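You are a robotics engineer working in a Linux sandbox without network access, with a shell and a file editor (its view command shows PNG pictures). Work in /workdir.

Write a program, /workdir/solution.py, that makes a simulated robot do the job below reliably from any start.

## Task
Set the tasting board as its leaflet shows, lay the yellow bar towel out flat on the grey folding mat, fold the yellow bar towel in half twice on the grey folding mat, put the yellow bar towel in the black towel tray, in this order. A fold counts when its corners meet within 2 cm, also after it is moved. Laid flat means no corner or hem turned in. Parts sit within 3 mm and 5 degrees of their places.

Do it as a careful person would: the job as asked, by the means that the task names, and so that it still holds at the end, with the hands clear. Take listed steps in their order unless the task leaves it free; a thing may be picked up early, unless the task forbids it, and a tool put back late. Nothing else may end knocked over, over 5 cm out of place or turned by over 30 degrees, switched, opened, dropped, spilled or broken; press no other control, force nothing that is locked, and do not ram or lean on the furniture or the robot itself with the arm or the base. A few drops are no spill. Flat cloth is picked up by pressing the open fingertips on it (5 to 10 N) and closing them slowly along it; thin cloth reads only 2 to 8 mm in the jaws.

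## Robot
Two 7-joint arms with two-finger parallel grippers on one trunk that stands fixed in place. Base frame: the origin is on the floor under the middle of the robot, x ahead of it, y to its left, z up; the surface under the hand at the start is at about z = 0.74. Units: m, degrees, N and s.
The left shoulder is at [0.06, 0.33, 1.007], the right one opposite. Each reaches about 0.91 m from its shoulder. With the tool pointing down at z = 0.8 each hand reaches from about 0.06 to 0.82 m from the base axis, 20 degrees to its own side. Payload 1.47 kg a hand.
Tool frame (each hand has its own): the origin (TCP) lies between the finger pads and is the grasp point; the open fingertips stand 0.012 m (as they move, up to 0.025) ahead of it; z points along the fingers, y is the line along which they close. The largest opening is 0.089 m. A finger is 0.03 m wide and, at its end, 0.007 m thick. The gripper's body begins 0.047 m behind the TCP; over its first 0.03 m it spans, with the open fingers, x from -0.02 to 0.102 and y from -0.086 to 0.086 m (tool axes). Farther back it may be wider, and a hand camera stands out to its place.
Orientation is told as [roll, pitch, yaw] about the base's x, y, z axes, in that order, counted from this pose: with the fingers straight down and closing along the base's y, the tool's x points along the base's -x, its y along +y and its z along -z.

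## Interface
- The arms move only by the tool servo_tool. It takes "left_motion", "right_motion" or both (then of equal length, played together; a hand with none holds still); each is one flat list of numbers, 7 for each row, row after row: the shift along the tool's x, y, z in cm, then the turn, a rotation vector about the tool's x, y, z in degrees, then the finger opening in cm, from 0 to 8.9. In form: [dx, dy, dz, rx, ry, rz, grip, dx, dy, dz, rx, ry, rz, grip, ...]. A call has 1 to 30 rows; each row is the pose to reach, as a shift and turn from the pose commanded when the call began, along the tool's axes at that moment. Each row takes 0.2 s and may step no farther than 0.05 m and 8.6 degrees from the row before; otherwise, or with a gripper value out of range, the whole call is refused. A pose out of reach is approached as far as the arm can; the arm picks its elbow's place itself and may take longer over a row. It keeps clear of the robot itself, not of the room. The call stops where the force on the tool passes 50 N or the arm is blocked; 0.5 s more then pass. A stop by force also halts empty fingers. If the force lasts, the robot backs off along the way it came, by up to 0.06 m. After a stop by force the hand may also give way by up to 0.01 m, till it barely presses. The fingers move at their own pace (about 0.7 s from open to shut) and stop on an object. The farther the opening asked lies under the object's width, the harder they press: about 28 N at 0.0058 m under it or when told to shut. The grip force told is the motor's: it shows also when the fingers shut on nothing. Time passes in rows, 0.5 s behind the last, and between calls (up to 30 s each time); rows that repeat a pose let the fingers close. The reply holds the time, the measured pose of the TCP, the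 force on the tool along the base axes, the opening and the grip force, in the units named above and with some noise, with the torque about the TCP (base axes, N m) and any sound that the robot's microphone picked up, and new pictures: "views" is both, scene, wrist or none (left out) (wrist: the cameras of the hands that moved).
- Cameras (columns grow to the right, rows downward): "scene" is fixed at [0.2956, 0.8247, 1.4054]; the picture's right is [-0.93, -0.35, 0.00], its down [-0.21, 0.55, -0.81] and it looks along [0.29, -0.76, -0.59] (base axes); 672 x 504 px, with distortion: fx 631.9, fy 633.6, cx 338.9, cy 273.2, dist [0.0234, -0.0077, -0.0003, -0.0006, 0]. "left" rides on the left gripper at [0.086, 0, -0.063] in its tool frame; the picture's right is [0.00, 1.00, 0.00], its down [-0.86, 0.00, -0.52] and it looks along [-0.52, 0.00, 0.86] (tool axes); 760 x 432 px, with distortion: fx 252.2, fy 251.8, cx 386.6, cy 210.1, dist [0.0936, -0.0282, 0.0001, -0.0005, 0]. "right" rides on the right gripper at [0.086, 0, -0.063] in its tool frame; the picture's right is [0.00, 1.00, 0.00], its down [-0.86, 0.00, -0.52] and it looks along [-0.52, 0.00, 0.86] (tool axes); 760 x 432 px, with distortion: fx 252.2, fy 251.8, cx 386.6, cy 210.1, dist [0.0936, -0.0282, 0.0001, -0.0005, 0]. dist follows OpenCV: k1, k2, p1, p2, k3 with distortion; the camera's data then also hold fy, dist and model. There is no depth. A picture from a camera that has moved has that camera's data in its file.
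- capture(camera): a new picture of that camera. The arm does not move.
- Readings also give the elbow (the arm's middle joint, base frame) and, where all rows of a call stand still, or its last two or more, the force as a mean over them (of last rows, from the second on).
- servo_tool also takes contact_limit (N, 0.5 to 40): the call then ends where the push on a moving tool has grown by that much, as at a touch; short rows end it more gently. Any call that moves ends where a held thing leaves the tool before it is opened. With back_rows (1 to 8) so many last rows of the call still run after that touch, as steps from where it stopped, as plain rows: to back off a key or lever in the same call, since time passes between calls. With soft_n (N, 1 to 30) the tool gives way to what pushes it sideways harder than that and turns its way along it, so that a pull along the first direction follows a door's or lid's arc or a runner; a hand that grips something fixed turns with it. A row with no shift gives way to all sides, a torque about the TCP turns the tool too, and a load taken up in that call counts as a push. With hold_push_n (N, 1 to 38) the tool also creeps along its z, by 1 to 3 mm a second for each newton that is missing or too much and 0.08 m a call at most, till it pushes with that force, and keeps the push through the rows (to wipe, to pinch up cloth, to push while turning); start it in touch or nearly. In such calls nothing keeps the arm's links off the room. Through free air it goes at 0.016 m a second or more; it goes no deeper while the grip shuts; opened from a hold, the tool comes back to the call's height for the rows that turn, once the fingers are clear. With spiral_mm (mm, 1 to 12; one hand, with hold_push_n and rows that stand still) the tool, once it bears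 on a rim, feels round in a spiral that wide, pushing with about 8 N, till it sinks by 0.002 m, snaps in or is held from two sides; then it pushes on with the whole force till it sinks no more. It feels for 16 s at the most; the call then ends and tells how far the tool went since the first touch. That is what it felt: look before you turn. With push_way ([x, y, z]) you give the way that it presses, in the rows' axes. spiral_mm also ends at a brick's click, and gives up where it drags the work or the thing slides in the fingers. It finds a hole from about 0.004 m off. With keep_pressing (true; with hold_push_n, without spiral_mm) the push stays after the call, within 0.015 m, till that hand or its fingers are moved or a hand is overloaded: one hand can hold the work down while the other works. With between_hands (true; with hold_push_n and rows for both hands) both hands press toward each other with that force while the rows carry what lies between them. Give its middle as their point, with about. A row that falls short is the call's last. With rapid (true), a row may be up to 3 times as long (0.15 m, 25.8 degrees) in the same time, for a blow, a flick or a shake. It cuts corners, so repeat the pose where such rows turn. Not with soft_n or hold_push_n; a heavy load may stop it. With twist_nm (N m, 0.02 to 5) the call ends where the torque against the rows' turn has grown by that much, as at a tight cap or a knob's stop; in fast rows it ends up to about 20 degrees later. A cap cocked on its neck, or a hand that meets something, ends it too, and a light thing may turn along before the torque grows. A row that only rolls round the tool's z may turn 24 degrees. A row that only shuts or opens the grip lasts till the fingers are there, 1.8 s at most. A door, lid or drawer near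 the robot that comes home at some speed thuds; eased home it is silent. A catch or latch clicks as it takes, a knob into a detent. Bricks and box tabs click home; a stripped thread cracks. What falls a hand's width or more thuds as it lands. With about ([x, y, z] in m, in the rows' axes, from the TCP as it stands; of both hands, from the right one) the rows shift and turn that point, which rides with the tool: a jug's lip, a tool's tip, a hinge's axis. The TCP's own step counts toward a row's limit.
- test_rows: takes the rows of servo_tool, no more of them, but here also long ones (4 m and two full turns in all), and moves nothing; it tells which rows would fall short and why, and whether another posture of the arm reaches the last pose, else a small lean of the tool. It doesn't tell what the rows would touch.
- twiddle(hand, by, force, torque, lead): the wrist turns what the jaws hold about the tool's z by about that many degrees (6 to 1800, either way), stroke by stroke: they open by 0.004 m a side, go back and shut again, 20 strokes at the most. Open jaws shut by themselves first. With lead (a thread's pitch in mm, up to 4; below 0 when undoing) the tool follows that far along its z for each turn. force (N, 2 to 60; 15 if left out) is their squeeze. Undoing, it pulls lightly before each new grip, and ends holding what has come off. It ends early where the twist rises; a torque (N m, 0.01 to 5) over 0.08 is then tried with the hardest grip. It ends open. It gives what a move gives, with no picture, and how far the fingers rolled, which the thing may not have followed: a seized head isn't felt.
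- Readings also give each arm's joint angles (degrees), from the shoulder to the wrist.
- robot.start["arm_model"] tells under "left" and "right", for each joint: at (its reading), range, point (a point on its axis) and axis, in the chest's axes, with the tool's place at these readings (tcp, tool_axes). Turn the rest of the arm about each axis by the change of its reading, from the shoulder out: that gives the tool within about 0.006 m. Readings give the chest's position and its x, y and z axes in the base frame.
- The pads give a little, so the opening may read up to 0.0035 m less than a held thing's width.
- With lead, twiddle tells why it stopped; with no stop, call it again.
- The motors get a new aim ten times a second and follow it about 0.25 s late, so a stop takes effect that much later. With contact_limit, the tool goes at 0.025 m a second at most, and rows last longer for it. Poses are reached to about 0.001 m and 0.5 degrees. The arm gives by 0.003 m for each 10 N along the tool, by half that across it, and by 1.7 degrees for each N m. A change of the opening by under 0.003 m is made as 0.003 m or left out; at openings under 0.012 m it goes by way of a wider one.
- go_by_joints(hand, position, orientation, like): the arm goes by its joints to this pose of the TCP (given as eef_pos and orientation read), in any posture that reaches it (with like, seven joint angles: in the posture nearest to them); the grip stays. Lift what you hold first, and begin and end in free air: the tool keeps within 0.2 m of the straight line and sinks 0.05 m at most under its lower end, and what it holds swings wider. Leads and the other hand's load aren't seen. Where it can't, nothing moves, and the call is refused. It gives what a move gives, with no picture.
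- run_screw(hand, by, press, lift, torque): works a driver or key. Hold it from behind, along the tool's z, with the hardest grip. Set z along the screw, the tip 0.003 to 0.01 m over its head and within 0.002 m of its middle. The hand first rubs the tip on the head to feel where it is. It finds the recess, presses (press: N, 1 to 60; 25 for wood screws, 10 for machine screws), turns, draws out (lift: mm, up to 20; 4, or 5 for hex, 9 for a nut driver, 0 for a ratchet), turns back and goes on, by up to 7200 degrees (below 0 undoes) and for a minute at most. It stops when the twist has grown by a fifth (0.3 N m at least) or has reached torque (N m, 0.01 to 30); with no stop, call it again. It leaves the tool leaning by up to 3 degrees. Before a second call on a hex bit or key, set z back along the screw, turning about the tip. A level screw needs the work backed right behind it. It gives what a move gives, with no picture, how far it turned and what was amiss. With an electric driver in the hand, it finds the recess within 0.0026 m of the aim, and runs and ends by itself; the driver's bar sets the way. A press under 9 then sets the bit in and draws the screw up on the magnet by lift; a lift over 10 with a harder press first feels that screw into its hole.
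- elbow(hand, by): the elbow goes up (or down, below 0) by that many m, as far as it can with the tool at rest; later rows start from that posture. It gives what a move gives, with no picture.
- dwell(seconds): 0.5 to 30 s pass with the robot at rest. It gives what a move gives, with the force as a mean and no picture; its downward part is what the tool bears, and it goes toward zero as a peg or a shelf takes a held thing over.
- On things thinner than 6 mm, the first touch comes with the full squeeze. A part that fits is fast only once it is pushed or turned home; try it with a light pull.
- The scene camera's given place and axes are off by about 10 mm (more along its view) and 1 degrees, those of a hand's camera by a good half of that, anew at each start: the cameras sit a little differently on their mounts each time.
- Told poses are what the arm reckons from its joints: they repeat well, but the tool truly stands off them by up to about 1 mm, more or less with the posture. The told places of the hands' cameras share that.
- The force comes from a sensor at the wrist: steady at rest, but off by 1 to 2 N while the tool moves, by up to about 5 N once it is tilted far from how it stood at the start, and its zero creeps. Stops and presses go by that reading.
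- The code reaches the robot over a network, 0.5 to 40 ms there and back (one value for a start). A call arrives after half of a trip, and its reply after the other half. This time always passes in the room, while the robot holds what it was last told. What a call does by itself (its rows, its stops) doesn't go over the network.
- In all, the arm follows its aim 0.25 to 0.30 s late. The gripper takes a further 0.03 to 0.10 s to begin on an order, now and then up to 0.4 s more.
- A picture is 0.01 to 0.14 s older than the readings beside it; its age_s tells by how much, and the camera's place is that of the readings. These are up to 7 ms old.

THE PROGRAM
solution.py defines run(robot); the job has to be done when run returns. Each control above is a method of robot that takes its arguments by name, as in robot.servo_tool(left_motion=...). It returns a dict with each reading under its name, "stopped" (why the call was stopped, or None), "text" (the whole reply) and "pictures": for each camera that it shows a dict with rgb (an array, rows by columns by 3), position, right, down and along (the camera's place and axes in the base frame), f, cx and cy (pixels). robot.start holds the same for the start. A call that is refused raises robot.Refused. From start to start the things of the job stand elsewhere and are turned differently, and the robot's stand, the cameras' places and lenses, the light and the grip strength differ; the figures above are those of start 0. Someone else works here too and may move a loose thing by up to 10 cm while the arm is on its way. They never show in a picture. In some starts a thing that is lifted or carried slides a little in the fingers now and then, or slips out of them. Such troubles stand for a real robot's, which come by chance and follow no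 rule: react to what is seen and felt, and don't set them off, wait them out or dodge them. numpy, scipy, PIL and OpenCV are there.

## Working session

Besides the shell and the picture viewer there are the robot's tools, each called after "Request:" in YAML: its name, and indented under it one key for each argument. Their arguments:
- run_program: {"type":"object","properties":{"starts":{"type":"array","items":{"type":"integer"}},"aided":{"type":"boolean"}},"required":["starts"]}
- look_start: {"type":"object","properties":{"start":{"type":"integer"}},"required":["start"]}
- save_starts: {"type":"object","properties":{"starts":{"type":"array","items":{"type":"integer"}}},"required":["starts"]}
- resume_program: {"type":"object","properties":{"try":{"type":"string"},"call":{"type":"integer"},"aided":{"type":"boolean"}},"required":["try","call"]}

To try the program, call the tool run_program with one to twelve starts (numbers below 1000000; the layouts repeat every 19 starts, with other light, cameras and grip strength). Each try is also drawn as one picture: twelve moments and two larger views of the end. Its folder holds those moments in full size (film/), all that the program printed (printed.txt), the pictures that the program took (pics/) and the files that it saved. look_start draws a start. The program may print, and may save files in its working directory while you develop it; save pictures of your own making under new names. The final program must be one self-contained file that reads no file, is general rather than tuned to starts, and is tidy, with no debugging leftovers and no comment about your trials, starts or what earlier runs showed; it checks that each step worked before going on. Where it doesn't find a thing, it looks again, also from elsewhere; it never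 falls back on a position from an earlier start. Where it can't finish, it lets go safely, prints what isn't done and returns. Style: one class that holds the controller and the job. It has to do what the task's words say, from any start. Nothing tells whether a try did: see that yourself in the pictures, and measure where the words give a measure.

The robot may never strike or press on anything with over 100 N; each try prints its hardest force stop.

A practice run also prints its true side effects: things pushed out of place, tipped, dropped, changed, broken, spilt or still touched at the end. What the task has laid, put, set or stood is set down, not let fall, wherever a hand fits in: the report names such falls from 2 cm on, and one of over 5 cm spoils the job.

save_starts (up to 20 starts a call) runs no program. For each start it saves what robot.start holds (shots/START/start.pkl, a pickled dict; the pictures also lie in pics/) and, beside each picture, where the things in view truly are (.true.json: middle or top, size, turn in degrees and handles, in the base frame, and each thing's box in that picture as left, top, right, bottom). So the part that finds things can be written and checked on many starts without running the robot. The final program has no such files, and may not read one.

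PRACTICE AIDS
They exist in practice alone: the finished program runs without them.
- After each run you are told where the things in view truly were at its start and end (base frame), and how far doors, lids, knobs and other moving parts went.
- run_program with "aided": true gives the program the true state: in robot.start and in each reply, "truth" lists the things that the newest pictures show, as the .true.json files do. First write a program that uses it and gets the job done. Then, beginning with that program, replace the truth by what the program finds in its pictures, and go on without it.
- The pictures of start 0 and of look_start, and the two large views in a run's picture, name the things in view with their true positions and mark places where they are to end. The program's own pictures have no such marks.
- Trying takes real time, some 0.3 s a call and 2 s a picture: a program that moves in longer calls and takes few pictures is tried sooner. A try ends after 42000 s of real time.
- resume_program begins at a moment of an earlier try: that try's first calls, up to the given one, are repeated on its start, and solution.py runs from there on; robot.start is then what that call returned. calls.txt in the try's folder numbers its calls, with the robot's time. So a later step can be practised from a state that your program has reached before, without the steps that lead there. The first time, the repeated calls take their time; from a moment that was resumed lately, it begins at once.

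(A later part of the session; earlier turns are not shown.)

```bash
cd /workdir && sed -n 1,520p solution.py
```

```text
"""Set the tasting board, then lay out, fold and stow the bar towel.

Everything is found with the hand cameras: rigid things by fitting their shapes to the pictures' edges, and the
towel by its outline and stripes. Lengths are in metres and angles in degrees. A heading is a level direction,
counted from the base's x toward its y.
"""
import contextlib
import itertools

import cv2
import numpy as np
from numpy.linalg import norm
from scipy import ndimage
from scipy.spatial.transform import Rotation

LEFT, RIGHT = 'left', 'right'
HANDS = (LEFT, RIGHT)
SIDE = {LEFT: 1, RIGHT: -1}
SHOULDER = {hand: np.array([0.06, 0.33 * SIDE[hand]]) for hand in HANDS}
TABLE = 0.74
OPEN = 0.089
REACH = 0.705   # How far from its shoulder a hand works on the table.
PLAY = 0.017    # How much wider than a part the fingers open to pass it.
STEPS = 'set the tasting board', 'lay the towel out', 'fold the towel twice', 'put the towel in the tray'


def vec(*values):
    return np.array(values, float)


def unit(heading):
    return vec(np.cos(np.radians(heading)), np.sin(np.radians(heading)))


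def heading(v):
    return float(np.degrees(np.arctan2(v[1], v[0])))


def wrap(angle, period=360):
    return (angle + period / 2) % period - period / 2


def diagonal(corner):
    """The heading from a corner of the towel into the cloth."""
    return corner['long'] + wrap(corner['short'] - corner['long']) / 2


def ramp(x, zero, one):
    return np.clip((x - zero) / (one - zero), 0, 1)


def yellowness(red, green, blue):
    return (1.8 * green - 0.8 * red - blue) / (red + green + 20)


def frame(xy, yaw=0.0, z=TABLE):
    """4 x 4 pose of an upright thing."""
    pose = np.eye(4)
    pose[:3, :3] = Rotation.from_euler('z', yaw, degrees=True).as_matrix()
    pose[:3, 3] = xy[0], xy[1], z
    return pose


def carry(pose, points):
    """Points of a thing in the frame that its pose is given in."""
    return np.asarray(points) @ pose[:3, :3].T + pose[:3, 3]


def clearance(pose, half, xy):
    """How far a place lies outside a rectangle with these half sides."""
    return (abs(carry(np.linalg.inv(pose), (*xy, TABLE))[:2]) - half).max()


def circle(radius, z, x=0.0, y=0.0):
    turn = np.linspace(0, 2 * np.pi, 33)
    return np.stack([x + radius * np.cos(turn), y + radius * np.sin(turn), np.full(33, z)], 1)


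def rectangle(half_x, half_y, z, x=0.0, y=0.0):
    return np.array([(x + i * half_x, y + j * half_y, z)
                     for i, j in ((1, 1), (-1, 1), (-1, -1), (1, -1), (1, 1))])


def block(half_x, half_y, foot, top, x=0.0, y=0.0):
    return np.vstack([rectangle(half_x, half_y, z, x, y)[:4] for z in (foot, top)])


def lathe(*profile, every=1):
    """Points of a round solid, from its (radius, height) profile."""
    return np.vstack([circle(radius, z)[:-1:every] for radius, z in profile])


def aim(xy, z, yaw, lean=(0, 0)):
    """A hand's pose: place, turn about the vertical, and the way (degrees) that the fingers lean."""
    return vec(xy[0], xy[1], z, yaw, *lean)


def matrix(pose):
    """The 4 x 4 tool pose for a hand's pose."""
    turn = Rotation.from_rotvec([pose[5], -pose[4], 0], degrees=True) * Rotation.from_euler('z', pose[3], degrees=True)
    tool = np.eye(4)
    tool[:3, :3], tool[:3, 3] = turn.as_matrix() * (-1, 1, -1), pose[:3]
    return tool


def unmatrix(tool, near):
    """The hand's pose for a 4 x 4 tool pose, with the yaw nearest to the given one."""
    lean = unit(heading(tool[:2, 2])) * np.degrees(np.arccos(np.clip(-tool[2, 2], -1, 1)))
    upright = Rotation.from_rotvec([-lean[1], lean[0], 0], degrees=True).apply(-tool[:3, 0])
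    return aim(tool[:2, 3], tool[2, 3], near + wrap(heading(upright) - near), lean)


REST = {hand: aim((0.3, 0.45 * SIDE[hand]), 1.05, 200 * SIDE[hand]) for hand in HANDS}


def easy_yaw(hand, xy):
    """The middle of the wrist's range over this place; it turns 170 degrees to either side."""
    return heading(vec(*xy[:2]) - SHOULDER[hand]) + 180 * SIDE[hand]


def tip_length(width):
    return float(np.interp(width, *FINGERTIP))


def beside(corner, along, across, up):
    """A point by its distances from a corner of the towel: along the long edge, across, and over the table."""
    return vec(*corner['tip'] + along * unit(corner['long']) + across * unit(corner['short']), TABLE + up)


def tipped(point, yaw, lean, width=0):
    """The hand's pose that has the middle between its fingertips at a point."""
    return aim(point, point[2], yaw, lean) - (*matrix(aim((0, 0), 0, yaw, lean))[:3, 2] * tip_length(width), 0, 0, 0)


def clasping(point, inward, fold, slant):
    """The right hand's pose that holds cloth by its faces, given the ways from the hem inward and to the folded edge.

    The fingers come in from the side of the fold, at a slant of so many degrees.
    """
    cos, sin = unit(slant)
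    x, z = -cos * fold - sin * inward, cos * inward - sin * fold
    tool = np.eye(4)
    tool[:3] = np.c_[x, np.cross(z, x), z, point - z * tip_length(0)]
    return unmatrix(tool, easy_yaw(RIGHT, point))


def hanging(corner, along, across, up, swing, twist=0):
    """The right hand's pose that holds the hems beside an open corner, swung toward the cloth and twisted clockwise."""
    cos, sin = unit(swing)
    short = corner['short'] - twist
    square = short + 90 * np.sign(wrap(corner['long'] - short))
    return clasping(beside(corner, along, across, up), vec(*sin * unit(square), -cos), vec(*unit(short), 0), SLANT)


def stretching(hand, xy):
    """The lean that lets a hand reach a place on the table."""
    out = vec(*xy[:2]) - SHOULDER[hand]
    return unit(heading(out)) * np.interp(norm(out), (0.68, REACH, 0.785, 0.83, 0.865), (0, 3, 20, 32, 44))


def opposite(corner):
    """The other corner at the same end of the folded towel."""
    return {'tip': beside(corner, 0, BREADTH / 2, 0)[:2], 'long': corner['long'], 'short': corner['short'] + 180}


def clue(colour, weight, points):
    """A clue to a thing: this colour is seen at these points of it (or not, with a weight below 0)."""
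    return colour, weight, np.array(list(points), float)


def grid(xs, ys, *zs):
    return itertools.product(xs, ys, zs)


def border(half_x, half_y, z):
    """Points along the sides of a rectangle."""
    shares = np.linspace(-0.9, 0.9, 15)
    return [*grid((-half_x, half_x), shares * half_y, z), *grid(shares * half_x, (-half_y, half_y), z)]


# How far the fingertips stand ahead of the tool's origin, by opening.
FINGERTIP = (0, 0.02, 0.03, 0.04, 0.05, 0.07, OPEN), (0.0245, 0.0255, 0.0254, 0.0246, 0.0233, 0.019, 0.0125)
FINGER_COLOUR = 1.03, 1, 0.965
# Hue, its spread, and the least saturation.
HUES = {'orange': (14, 8, 0.38), 'green': (133, 33, 0.2), 'purple': (277, 24, 0.25), 'wood': (38, 16, 0.2)}
PARTS_AREA = (0.12, 0.84), (-0.30, 0.64)
MAT_HALF, TRAY_HALF = (0.17, 0.245), (0.1, 0.135)
MAT_TO_EDGE = 0.19      # From the middle of the mat to the table's front edge,
MAT_TO_END = 0.63       # and to its left end.

MAT = {
    'solids': [], 'lines': [rectangle(*MAT_HALF, 0)], 'step': 0.01, 'turns': range(-45, 46, 3),
    'area': ((0.1, 0.8), (-0.65, 0.35)), 'cell': 0.005,
    'clues': [clue('blue', -1, border(0.162, 0.237, 0)), clue('blue', 1, border(0.178, 0.253, 0))]}
TRAY = {
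    'solids': [], 'lines': [rectangle(*TRAY_HALF, 0.025)], 'step': 0.01, 'turns': range(-90, 90, 4),
    'area': ((0.3, 1.0), (-0.1, 0.7)), 'cell': 0.005,
    'clues': [clue('dark', 0.5, border(0.088, 0.123, 0.012)), clue('blue', -1, border(0.092, 0.127, 0.02)),
              clue('blue', 0.7, border(0.112, 0.147, 0.012))]}

# The board's x runs toward the shaker's end and its y toward the signs' slots.
COLUMNS = {'orange': -0.0885, 'green': -0.0225, 'purple': 0.0435}
CUP_ROW, SIGN_ROW, SHAKER_SEAT = -0.0188, 0.0362, (0.1055, 0.0273)
BOARD = {
    'solids': [], 'step': 0.005, 'turns': range(0, 180, 5), 'area': ((0.26, 0.84), PARTS_AREA[1]), 'cell': 0.0025,
    'lines': [line for x in COLUMNS.values() for line in (
        circle(0.022, 0.019, x, CUP_ROW), circle(0.0256, 0.019, x, CUP_ROW),
        rectangle(0.0187, 0.0089, 0.019, x, SIGN_ROW))]
    + [circle(0.0143, 0.024, *SHAKER_SEAT), circle(0.0183, 0.024, *SHAKER_SEAT),
       rectangle(0.105, 0.016, 0.019, -0.0225, 0.0365),
       np.c_[[-0.1275, -0.1275, 0.1275, 0.1275], [0.02, -0.0525, -0.0525, 0.0525], [0.011] * 4]],
    'clues': [clue('wood', 1, grid(np.arange(-0.12, 0.121, 0.01), np.arange(-0.045, 0.046, 0.01), 0.015)),
              clue('wood', -0.7, grid(np.arange(-0.12, 0.121, 0.01), (-0.065, 0.065), 0.015)),
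              clue('wood', -0.3, grid((-0.14, 0.14), np.arange(-0.045, 0.046, 0.01), 0.015))]}
BOARD_BULK = {'solids': [block(0.13, 0.055, 0, 0.024)]}
# A part's origin is the middle of its foot. hold: how high on it the fingertips come.
# floor: the height of its seat over the table; rim: the seat's depth.
# clues find it standing, body in any pose. waists: heights at which it is taken
# when it lies, with its width there; depth: how far the fingertips then pass its axis.
SIGN = {
    'solids': [block(0.0178, 0.0079, 0, 0.016), block(0.0118, 0.0038, 0.016, 0.054),
               block(0.0248, 0.0039, 0.054, 0.08)],
    'lines': [rectangle(0.0248, 0.0039, 0.08), rectangle(0.0178, 0.0079, 0.016)],
    'step': 0.0025, 'turns': range(0, 180, 10), 'area': PARTS_AREA, 'cell': 0.0025,
    'height': 0.08, 'width': 0.008, 'hold': 0.057, 'floor': 0.009, 'rim': 0.01,
    'waists': [(0.067, 0.0496), (0.035, 0.0236), (0.008, 0.0356)], 'depth': 0.007,
    'clues': [clue('own', 0.35, grid(np.arange(-0.02, 0.021, 0.005), [0], 0.076)),
              clue('own', 0.35, grid(np.arange(-0.02, 0.021, 0.005), [0], 0.058)),
              clue('own', 0.3, grid((-0.008, 0, 0.008), [0], 0.034)),
              clue('own', -0.3, grid((-0.023, 0.023), [0], 0.034)),
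              clue('own', -0.3, grid((-0.01, 0, 0.01), (-0.014, 0.014), 0.058))],
    'body': [clue('own', 0.4, grid((-0.021, -0.007, 0.007, 0.021), [0], 0.058, 0.076)),
             clue('own', 0.25, grid((-0.008, 0.008), [0], 0.022, 0.034, 0.046)),
             clue('own', 0.35, block(0.014, 0.004, 0.004, 0.012)),
             clue('own', -0.3, grid((-0.02, 0.02), [0], 0.025, 0.035, 0.045)),
             clue('own', -0.15, grid((-0.012, 0.012), [0], -0.007, 0.086)),
             clue('own', -0.15, grid((-0.03, 0.03), [0], 0.008, 0.067)),
             clue('own', -0.2, grid((-0.008, 0.008), (-0.014, 0.014), 0.03, 0.07))]}
CUP = {
    'solids': [lathe((0.0197, 0), (0.0197, 0.009)), lathe((0.0197, 0.009), (0.0252, 0.02), (0.026, 0.052))],
    'lines': [circle(0.0231, 0.052)], 'step': 0.003, 'turns': [0], 'area': PARTS_AREA, 'cell': 0.0025,
    'height': 0.052, 'width': 0.052, 'hold': 0.037, 'floor': 0.012, 'rim': 0.007,
    'waists': [(0.032, 0.05), (0.015, 0.047)], 'depth': 0.016,
    'clues': [clue('own', 0.7, circle(0.0245, 0.052)), clue('own', 0.3, circle(0.021, 0.025)),
              clue('white', 0.3, circle(0.016, 0.052)), clue('own', -0.6, circle(0.012, 0.052))],
    'body': [clue('own', 0.9, lathe((0.017, 0.003), (0.021, 0.018), (0.022, 0.034), (0.0245, 0.049), every=4)),
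             clue('own', -0.6, lathe((0.012, -0.006), (0.026, 0), (0.03, 0.025), (0.031, 0.054), every=4)),
             clue('white', 0.15, lathe((0.013, 0.05), every=4)), clue('own', -0.15, lathe((0.013, 0.056), every=4))]}
SHAKER = {
    'solids': [lathe((0.0127, 0), (0.0132, 0.054), (0.0102, 0.058))],
    'lines': [circle(0.0102, 0.058)], 'step': 0.003, 'turns': [0], 'area': PARTS_AREA, 'cell': 0.0025,
    'height': 0.058, 'width': 0.026, 'hold': 0.034, 'floor': 0.012, 'rim': 0.012,
    'waists': [(0.034, 0.026), (0.015, 0.026)], 'depth': 0.012,
    'clues': [clue('white', 0.3, circle(0.005, 0.058)), clue('white', 0.3, circle(0.005, 0.02)),
              clue('edge', 0.6, circle(0.0105, 0.058)), clue('edge', -0.4, circle(0.003, 0.058)),
              clue('white', -0.2, circle(0.022, 0.058))],
    'body': [clue('pale', 1, lathe((0.009, 0.004), (0.009, 0.022), (0.009, 0.04), every=4)),
             clue('pale', -0.8, lathe((0.009, -0.006), (0.02, 0.004), (0.02, 0.022), (0.02, 0.04), every=4)),
             clue('pale', -0.2, lathe((0.011, 0.051), every=4)),
             clue('edge', 0.3, lathe((0.011, 0.051), (0.009, 0.058), every=4))]}
# The leaflet's order of work: name -> shape, colour and place on the board.
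PARTS = {**{f'{colour} sign': (SIGN, colour, (x, SIGN_ROW)) for colour, x in COLUMNS.items()},
         **{f'{colour} cup': (CUP, colour, (x, CUP_ROW)) for colour, x in COLUMNS.items()},
         'shaker': (SHAKER, 'white', SHAKER_SEAT)}

# The towel's stripes run along its long side.
LENGTH, BREADTH, PITCH = 0.41, 0.27, 0.0394
FOLD_X = 0.36           # How far ahead the first fold comes to lie, so that both hands can work at its ends.
SLANT = 28              # How the right hand slants on the hems that it carries for the second fold,
OVERHANG = 0.018        # and how far they reach into its fingers as a rule.
TRAIL = 0.09            # The folded towel follows the hand like a trailer of this length.
NIP = 0.045             # How far inside its hems the folded towel is pinned, so that all layers can buckle.
TOWEL_AREA, CELL = ((0.1, 1.0), (-0.7, 0.6)), 0.002
# What lies around a corner of the towel: a map, its mean that counts as wrong and as right, and the lines
# whose greatest mean counts: from, to, and how far across the stripes, all from the end of the outermost stripe.
CORNER = [('stripe', 0.4, 0.9, 0.004, 0.03, [0]),
          ('stripe', 0.2, 0.7, 0.03, 0.06, [-0.003, 0.003]),
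          ('stripe', 0.3, 0.8, 0.007, 0.045, [PITCH - 0.002, PITCH + 0.002]),
          ('stripe', -0.8, 0.6, 0.01, 0.03, 2 * PITCH + vec(-0.005, 0, 0.005)),
          ('stripe', 0.5, 0.1, 0, 0.05, PITCH / 2 + vec(-0.004, 0.004)),
          ('stripe', 0.6, 0.15, 0.002, 0.04, [-0.011]),
          ('stripe', 0.6, 0.1, -0.009, -0.003, [0]),
          ('stripe', 0.6, 0.2, -0.02, -0.008, [PITCH]),
          ('stripe', 0.8, 0.45, 0.005, 0.05, np.arange(-0.052, -0.025, 0.004)),
          ('cloth', 0.4, 0.8, 0.004, 0.05, [-0.009]),
          ('cloth', -0.5, 0.8, 0.055, 0.085, [0]),
          ('cloth', 0.6, 0.9, 0.01, 0.07, [0.06])]


class Job:
    """The arms' controller, the eyes and the steps of the job. A step that fails raises RuntimeError."""

    def __init__(self, robot):
        self.robot = robot
        self.reading = robot.start
        self.grip = {hand: self.width(hand) for hand in HANDS}
        self.told = {hand: unmatrix(self.tool(hand), self.wrist_yaw(hand)) for hand in HANDS}
        self.mount = {hand: np.zeros(6) for hand in HANDS}
        self.greys = {hand: [] for hand in HANDS}
        self.dice = np.random.default_rng(0)
        self.board = self.mat = self.tray = None
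        self.parts = {}
        self.held = None
        self.laid_corners = []
        self.undone = STEPS

    # ------------------------------------------------------------------ arms

    def tool(self, hand):
        tool = np.eye(4)
        turn = Rotation.from_euler('xyz', self.reading[hand + '_orientation'], degrees=True)
        tool[:3, :3], tool[:3, 3] = turn.as_matrix() * (-1, 1, -1), self.reading[hand + '_eef_pos']
        return tool

    def wrist_yaw(self, hand):
        """Roughly the hand's yaw, counted through whole turns as the last joint stands."""
        return easy_yaw(hand, self.reading[hand + '_eef_pos']) + SIDE[hand] * self.reading[hand + '_joint angles'][6]

    def pose(self, hand):
        return unmatrix(self.tool(hand), self.told[hand][3])

    def shifted(self, hand, xy=(0, 0), up=0.0):
        return self.told[hand] + (*xy, up, 0, 0, 0)

    def width(self, hand):
        return self.reading[hand + '_width']

    @staticmethod
    def rows(origin, steps):
        """The controller's rows for (pose, opening) steps."""
        rows = []
        for pose, width in steps:
            step = np.linalg.inv(matrix(origin)) @ matrix(pose)
            turn = Rotation.from_matrix(step[:3, :3]).as_rotvec(degrees=True)
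            rows += [*step[:3, 3] * 100, *turn, np.clip(width * 100, 0, 8.9)]
        return [float(number) for number in rows]

    def play(self, steps, **options):
        """Run each hand's steps, all hands together. Returns whether they ran to their end."""
        for first in range(0, min(map(len, steps.values())), 30):
            batch = {hand: steps[hand][first:first + 30] for hand in steps}
            motions = {hand + '_motion': self.rows(self.told[hand], batch[hand]) for hand in steps}
            try:
                self.reading = self.robot.servo_tool(**motions, **options)
            except self.robot.Refused as error:
                raise RuntimeError('a move is refused') from error
            ended = self.reading['stopped'] or 'out of reach' in self.reading['text']
            for hand in steps:
                goal, self.grip[hand] = batch[hand][-1]
                self.told[hand][3] = min((pose for pose, _ in batch[hand][::-1]),
                                         key=lambda pose: norm(matrix(pose) - self.tool(hand)))[3]
                error = self.pose(hand) - goal
                self.told[hand] = goal + error * (1 if ended or options or norm(error[:3]) > 0.003 else 0.3)
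            if ended:
                return False
        return True

    def steps(self, ways, pace=0.04, rest=0, ease=True):
        """Even steps from where the hands are through their waypoints, which they pass together."""
        knots = {hand: np.array([self.told[hand], *way]) for hand, way in ways.items()}
        legs = np.diff(list(knots.values()), axis=1)
        cost = np.maximum(norm(legs[..., :3], axis=2) / pace, norm(legs[..., 3:], axis=2) / 7.5).max(0) + 1e-6
        marks = np.r_[0, np.cumsum(cost)]
        speed = np.ones(int(np.ceil(marks[-1])))
        if ease and len(speed) > 1:
            speed = np.r_[0.25, 0.6, speed[2:], 0.75, 0.45, 0.15]
        times = np.r_[np.cumsum(speed) / speed.sum(), np.ones(rest)] * marks[-1]
        return {hand: [(pose, self.grip[hand]) for pose in np.stack([np.interp(times, marks, k) for k in way.T], 1)]
                for hand, way in knots.items()}

    def move(self, ways, pace=0.04, rest=0, grip=None):
        """Take the hands through their waypoints, pace metres a row, and rest for some rows. True if they got there."""
        if grip is not None:
            self.grip.update(dict.fromkeys(ways, grip))
        return self.play(self.steps(ways, pace, rest))

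    def go(self, hand, *way, **options):
        return self.move({hand: way or [self.told[hand]]}, **options)

    def feel(self, hand, pose, force, pace=0.004):
        """Go toward a pose until something is touched. Returns whether it was."""
        self.play(self.steps({hand: [pose]}, pace, ease=False), contact_limit=force)
        return bool(self.reading['stopped'])

    def reaches(self, hand, *way):
        """Whether the hand can follow this way from where it is."""
        steps = self.steps({hand: way}, ease=False)[hand]
        steps = steps[::-1][::len(steps) // 30 + 1][::-1]
        reply = self.robot.test_rows(**{hand + '_motion': self.rows(self.told[hand], steps)})
        return 'would fall short' not in reply['text']

    def travel(self, goals, clear=0.93, grip=None):
        """Rise to a height that is clear of everything, cross over, and come down on the goals.

        An arm that has become twisted is straightened if its hand ends empty and high over the table.
        """
        def high(hand, pose):
            far = norm(pose[:2] - SHOULDER[hand]) > 0.66
            return pose if pose[2] >= clear else aim(pose, clear, pose[3], pose[4:] * far)

        ways = {hand: [high(hand, self.told[hand]), high(hand, goal), goal] for hand, goal in goals.items()}
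        through = self.move(ways, rest=1, grip=grip)
        if self.reading['stopped']:
            return False
        for hand, goal in goals.items():
            if not through and (norm(self.pose(hand) - goal) > 8 or norm(self.pose(hand)[:3] - goal[:3]) > 0.02):
                self.untangle(hand, goal[3])
                self.go(hand, high(hand, goal), goal, rest=1)
            twisted = abs(self.reading[hand + '_joint angles'][2]) > 20
            if twisted and self.pose(hand)[2] > 1 and not (self.held or self.holds(hand)):
                self.unwind(hand, goal)
        return through or all(norm(self.pose(hand)[:3] - goal[:3]) < 0.005 for hand, goal in goals.items())

    def untangle(self, hand, yaw):
        """Draw a hand toward its shoulder, and give its arm an easy posture there."""
        xy = SHOULDER[hand] + 0.42 * unit(heading(self.told[hand][:2] - SHOULDER[hand]))
        near = 0.8 * self.told[hand][:2] + 0.2 * xy
        self.go(hand, aim(near, max(self.told[hand][2], 0.9), self.told[hand][3]), aim(xy, 1.02, self.told[hand][3]))
        if self.pose(hand)[2] > 0.95:
            self.unwind(hand, aim(xy, 1.02, easy_yaw(hand, xy) + np.clip(yaw - easy_yaw(hand, xy), -150, 150)))

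    def unwind(self, hand, pose):
        """Go by the joints to a pose in free air, in the posture that has the elbow on top."""
        way = heading(pose[:2] - SHOULDER[hand])
        like = vec(-way * SIDE[hand], -17, 0, 120, 0, 75, (pose[3] - easy_yaw(hand, pose)) * SIDE[hand])
        turn = Rotation.from_matrix(matrix(pose)[:3, :3] * (-1, 1, -1)).as_euler('xyz', degrees=True)
        try:
            self.reading = self.robot.go_by_joints(hand=hand, position=pose[:3].tolist(), orientation=turn.tolist(),
                                                   like=like.tolist())
        except self.robot.Refused:
            return
        self.told[hand] = unmatrix(self.tool(hand), self.wrist_yaw(hand))

    # ------------------------------------------------------------------ pictures

    def look(self, camera):
        return self.view(self.robot.capture(camera=camera)['pictures'][camera], camera)

    def view(self, picture, camera):
        """A picture with its camera's data and colour maps. The grey fingers tell the camera's colour cast."""
        view = dict(picture, camera=camera, tool=self.tool(camera), width=self.width(camera))
        view['axes'] = np.array([picture['right'], picture['down'], picture['along']])
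        view['free'] = ~self.shadow(view, [(self.fingers(view['width']), view['tool'])])
        image = cv2.GaussianBlur(picture['rgb'].astype(np.float32), (0, 0), 0.7)
        self.greys[camera].append(np.median(image[ndimage.binary_erosion(~view['free'], iterations=10)], 0) + 1)
        cast = np.median([grey / grey.mean() for grey in self.greys[camera]], 0) / FINGER_COLOUR
        view['image'] = image / np.float32(cast / cast.mean()) ** 0.8
        hue, sat, _ = cv2.split(cv2.cvtColor(view['image'] / 255, cv2.COLOR_RGB2HSV))
        value = image.max(2) / 255
        hue -= 8 * ramp(value, 0.92, 1) * (hue < 36)    # Glare turns orange toward yellow.
        for name, (middle, spread, least) in HUES.items():
            view[name] = ramp(abs(wrap(hue - middle)), 1.5 * spread, spread) * ramp(sat, least / 2, least)
        view['glare'] = value > 0.95
        view['white'] = ramp(sat, 0.24, 0.12) * ramp(value, 0.2, 0.35)
        weakest = view['image'].min(2)
        view['pale'] = view['white'] * ramp(weakest / np.percentile(weakest, 99.8), 0.4, 0.9)
        red, _, blue = cv2.split(view['image'])
        cool = (blue - red) / (blue + red + 30)
        view['blue'] = ramp(cool - np.percentile(cool, 90), -0.11, -0.05)
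        view['dark'] = ramp(value / np.percentile(value, 70), 0.9, 0.4)
        slopes = [cv2.Sobel(view['image'], -1, *way) for way in ((1, 0), (0, 1))]
        view['edge'] = ramp(norm(np.dstack(slopes), axis=2) / 8, 3, 15)
        return view

    @staticmethod
    def fingers(width):
        """The shape of the fingers in the tool's frame."""
        tip = tip_length(width)
        return {'solids': [np.array([(x, side * (width / 2 + y), tip - back)
                                     for back, thick in ((0, 0.007), (0.04, 0.02), (0.075, 0.04))
                                     for x in (-0.015, 0.015) for y in (0, thick)]) for side in (1, -1)]}

    def project(self, view, points, mount=None):
        """Pixels of points of the base frame; mount is the camera's offset from its told place."""
        mount = self.mount[view['camera']] if mount is None else mount
        seen = (np.asarray(points) - view['position']) @ view['axes'].T - mount[3:]
        seen = seen @ cv2.Rodrigues(mount[:3])[0]
        depth = np.maximum(seen[..., 2], 1e-3)
        x, y = seen[..., 0] / depth, seen[..., 1] / depth
        k1, k2, p1, p2, _ = view['dist']
        r2 = np.minimum(x * x + y * y, 3.2)
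        gain = 1 + k1 * r2 + k2 * r2 * r2
        return np.stack([view['f'] * (x * gain + 2 * p1 * x * y + p2 * (r2 + 2 * x * x)) + view['cx'],
                         view['fy'] * (y * gain + p1 * (r2 + 2 * y * y) + 2 * p2 * x * y) + view['cy']], -1)

    @staticmethod
    def sample(image, pixels):
        pixels = np.atleast_2d(pixels).astype(np.float32)
        flat = pixels.ndim == 2
        values = cv2.remap(image.astype(np.float32, copy=False), pixels[None] if flat else pixels,
                           None, cv2.INTER_LINEAR)
        return values[0] if flat else values

    def shadow(self, view, things, margin=3):
        """Mask of the pixels that the given (shape, pose) pairs cover."""
        mask = np.zeros(view['rgb'].shape[:2], np.uint8)
        for shape, pose in things:
            for solid in shape['solids']:
                pixels = np.clip(self.project(view, carry(pose, solid)), -5000, 5000)
                cv2.fillConvexPoly(mask, cv2.convexHull(pixels.round().astype(np.int32)), 1)
        return cv2.dilate(mask, np.ones((2 * margin + 1,) * 2, np.uint8)) > 0

    def outline(self, view, shape, pose):
        """Short pieces (start, end; own frame) of the edges that a shape shows in a view."""
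        def pieces(line):
            counts = np.ceil(norm(np.diff(line, axis=0), axis=1) / shape['step'] + 1e-9).astype(int)
            marks = np.r_[0, np.cumsum(counts)]
            cuts = np.stack([np.interp(np.arange(marks[-1] + 1), marks, column) for column in line.T], 1)
            return np.stack([cuts[:-1], cuts[1:]], 1)

        def outside(edges, covers):
            for j in covers:
                corners = pixels[j][hulls[j]]
                sides = np.roll(corners, -1, 0) - corners
                offsets = self.project(view, carry(pose, edges.mean(1)))[:, None] - corners
                beyond = offsets[..., 0] * sides[:, 1] - offsets[..., 1] * sides[:, 0]
                edges = edges[(beyond > 0.3 * norm(sides, axis=1)).any(1)]
            return edges

        solids = shape['solids']
```

```bash
cd /workdir && cp solution.py tmp/final_v3.py && cp -r src src_bak_188
```

```text
(no output)
```

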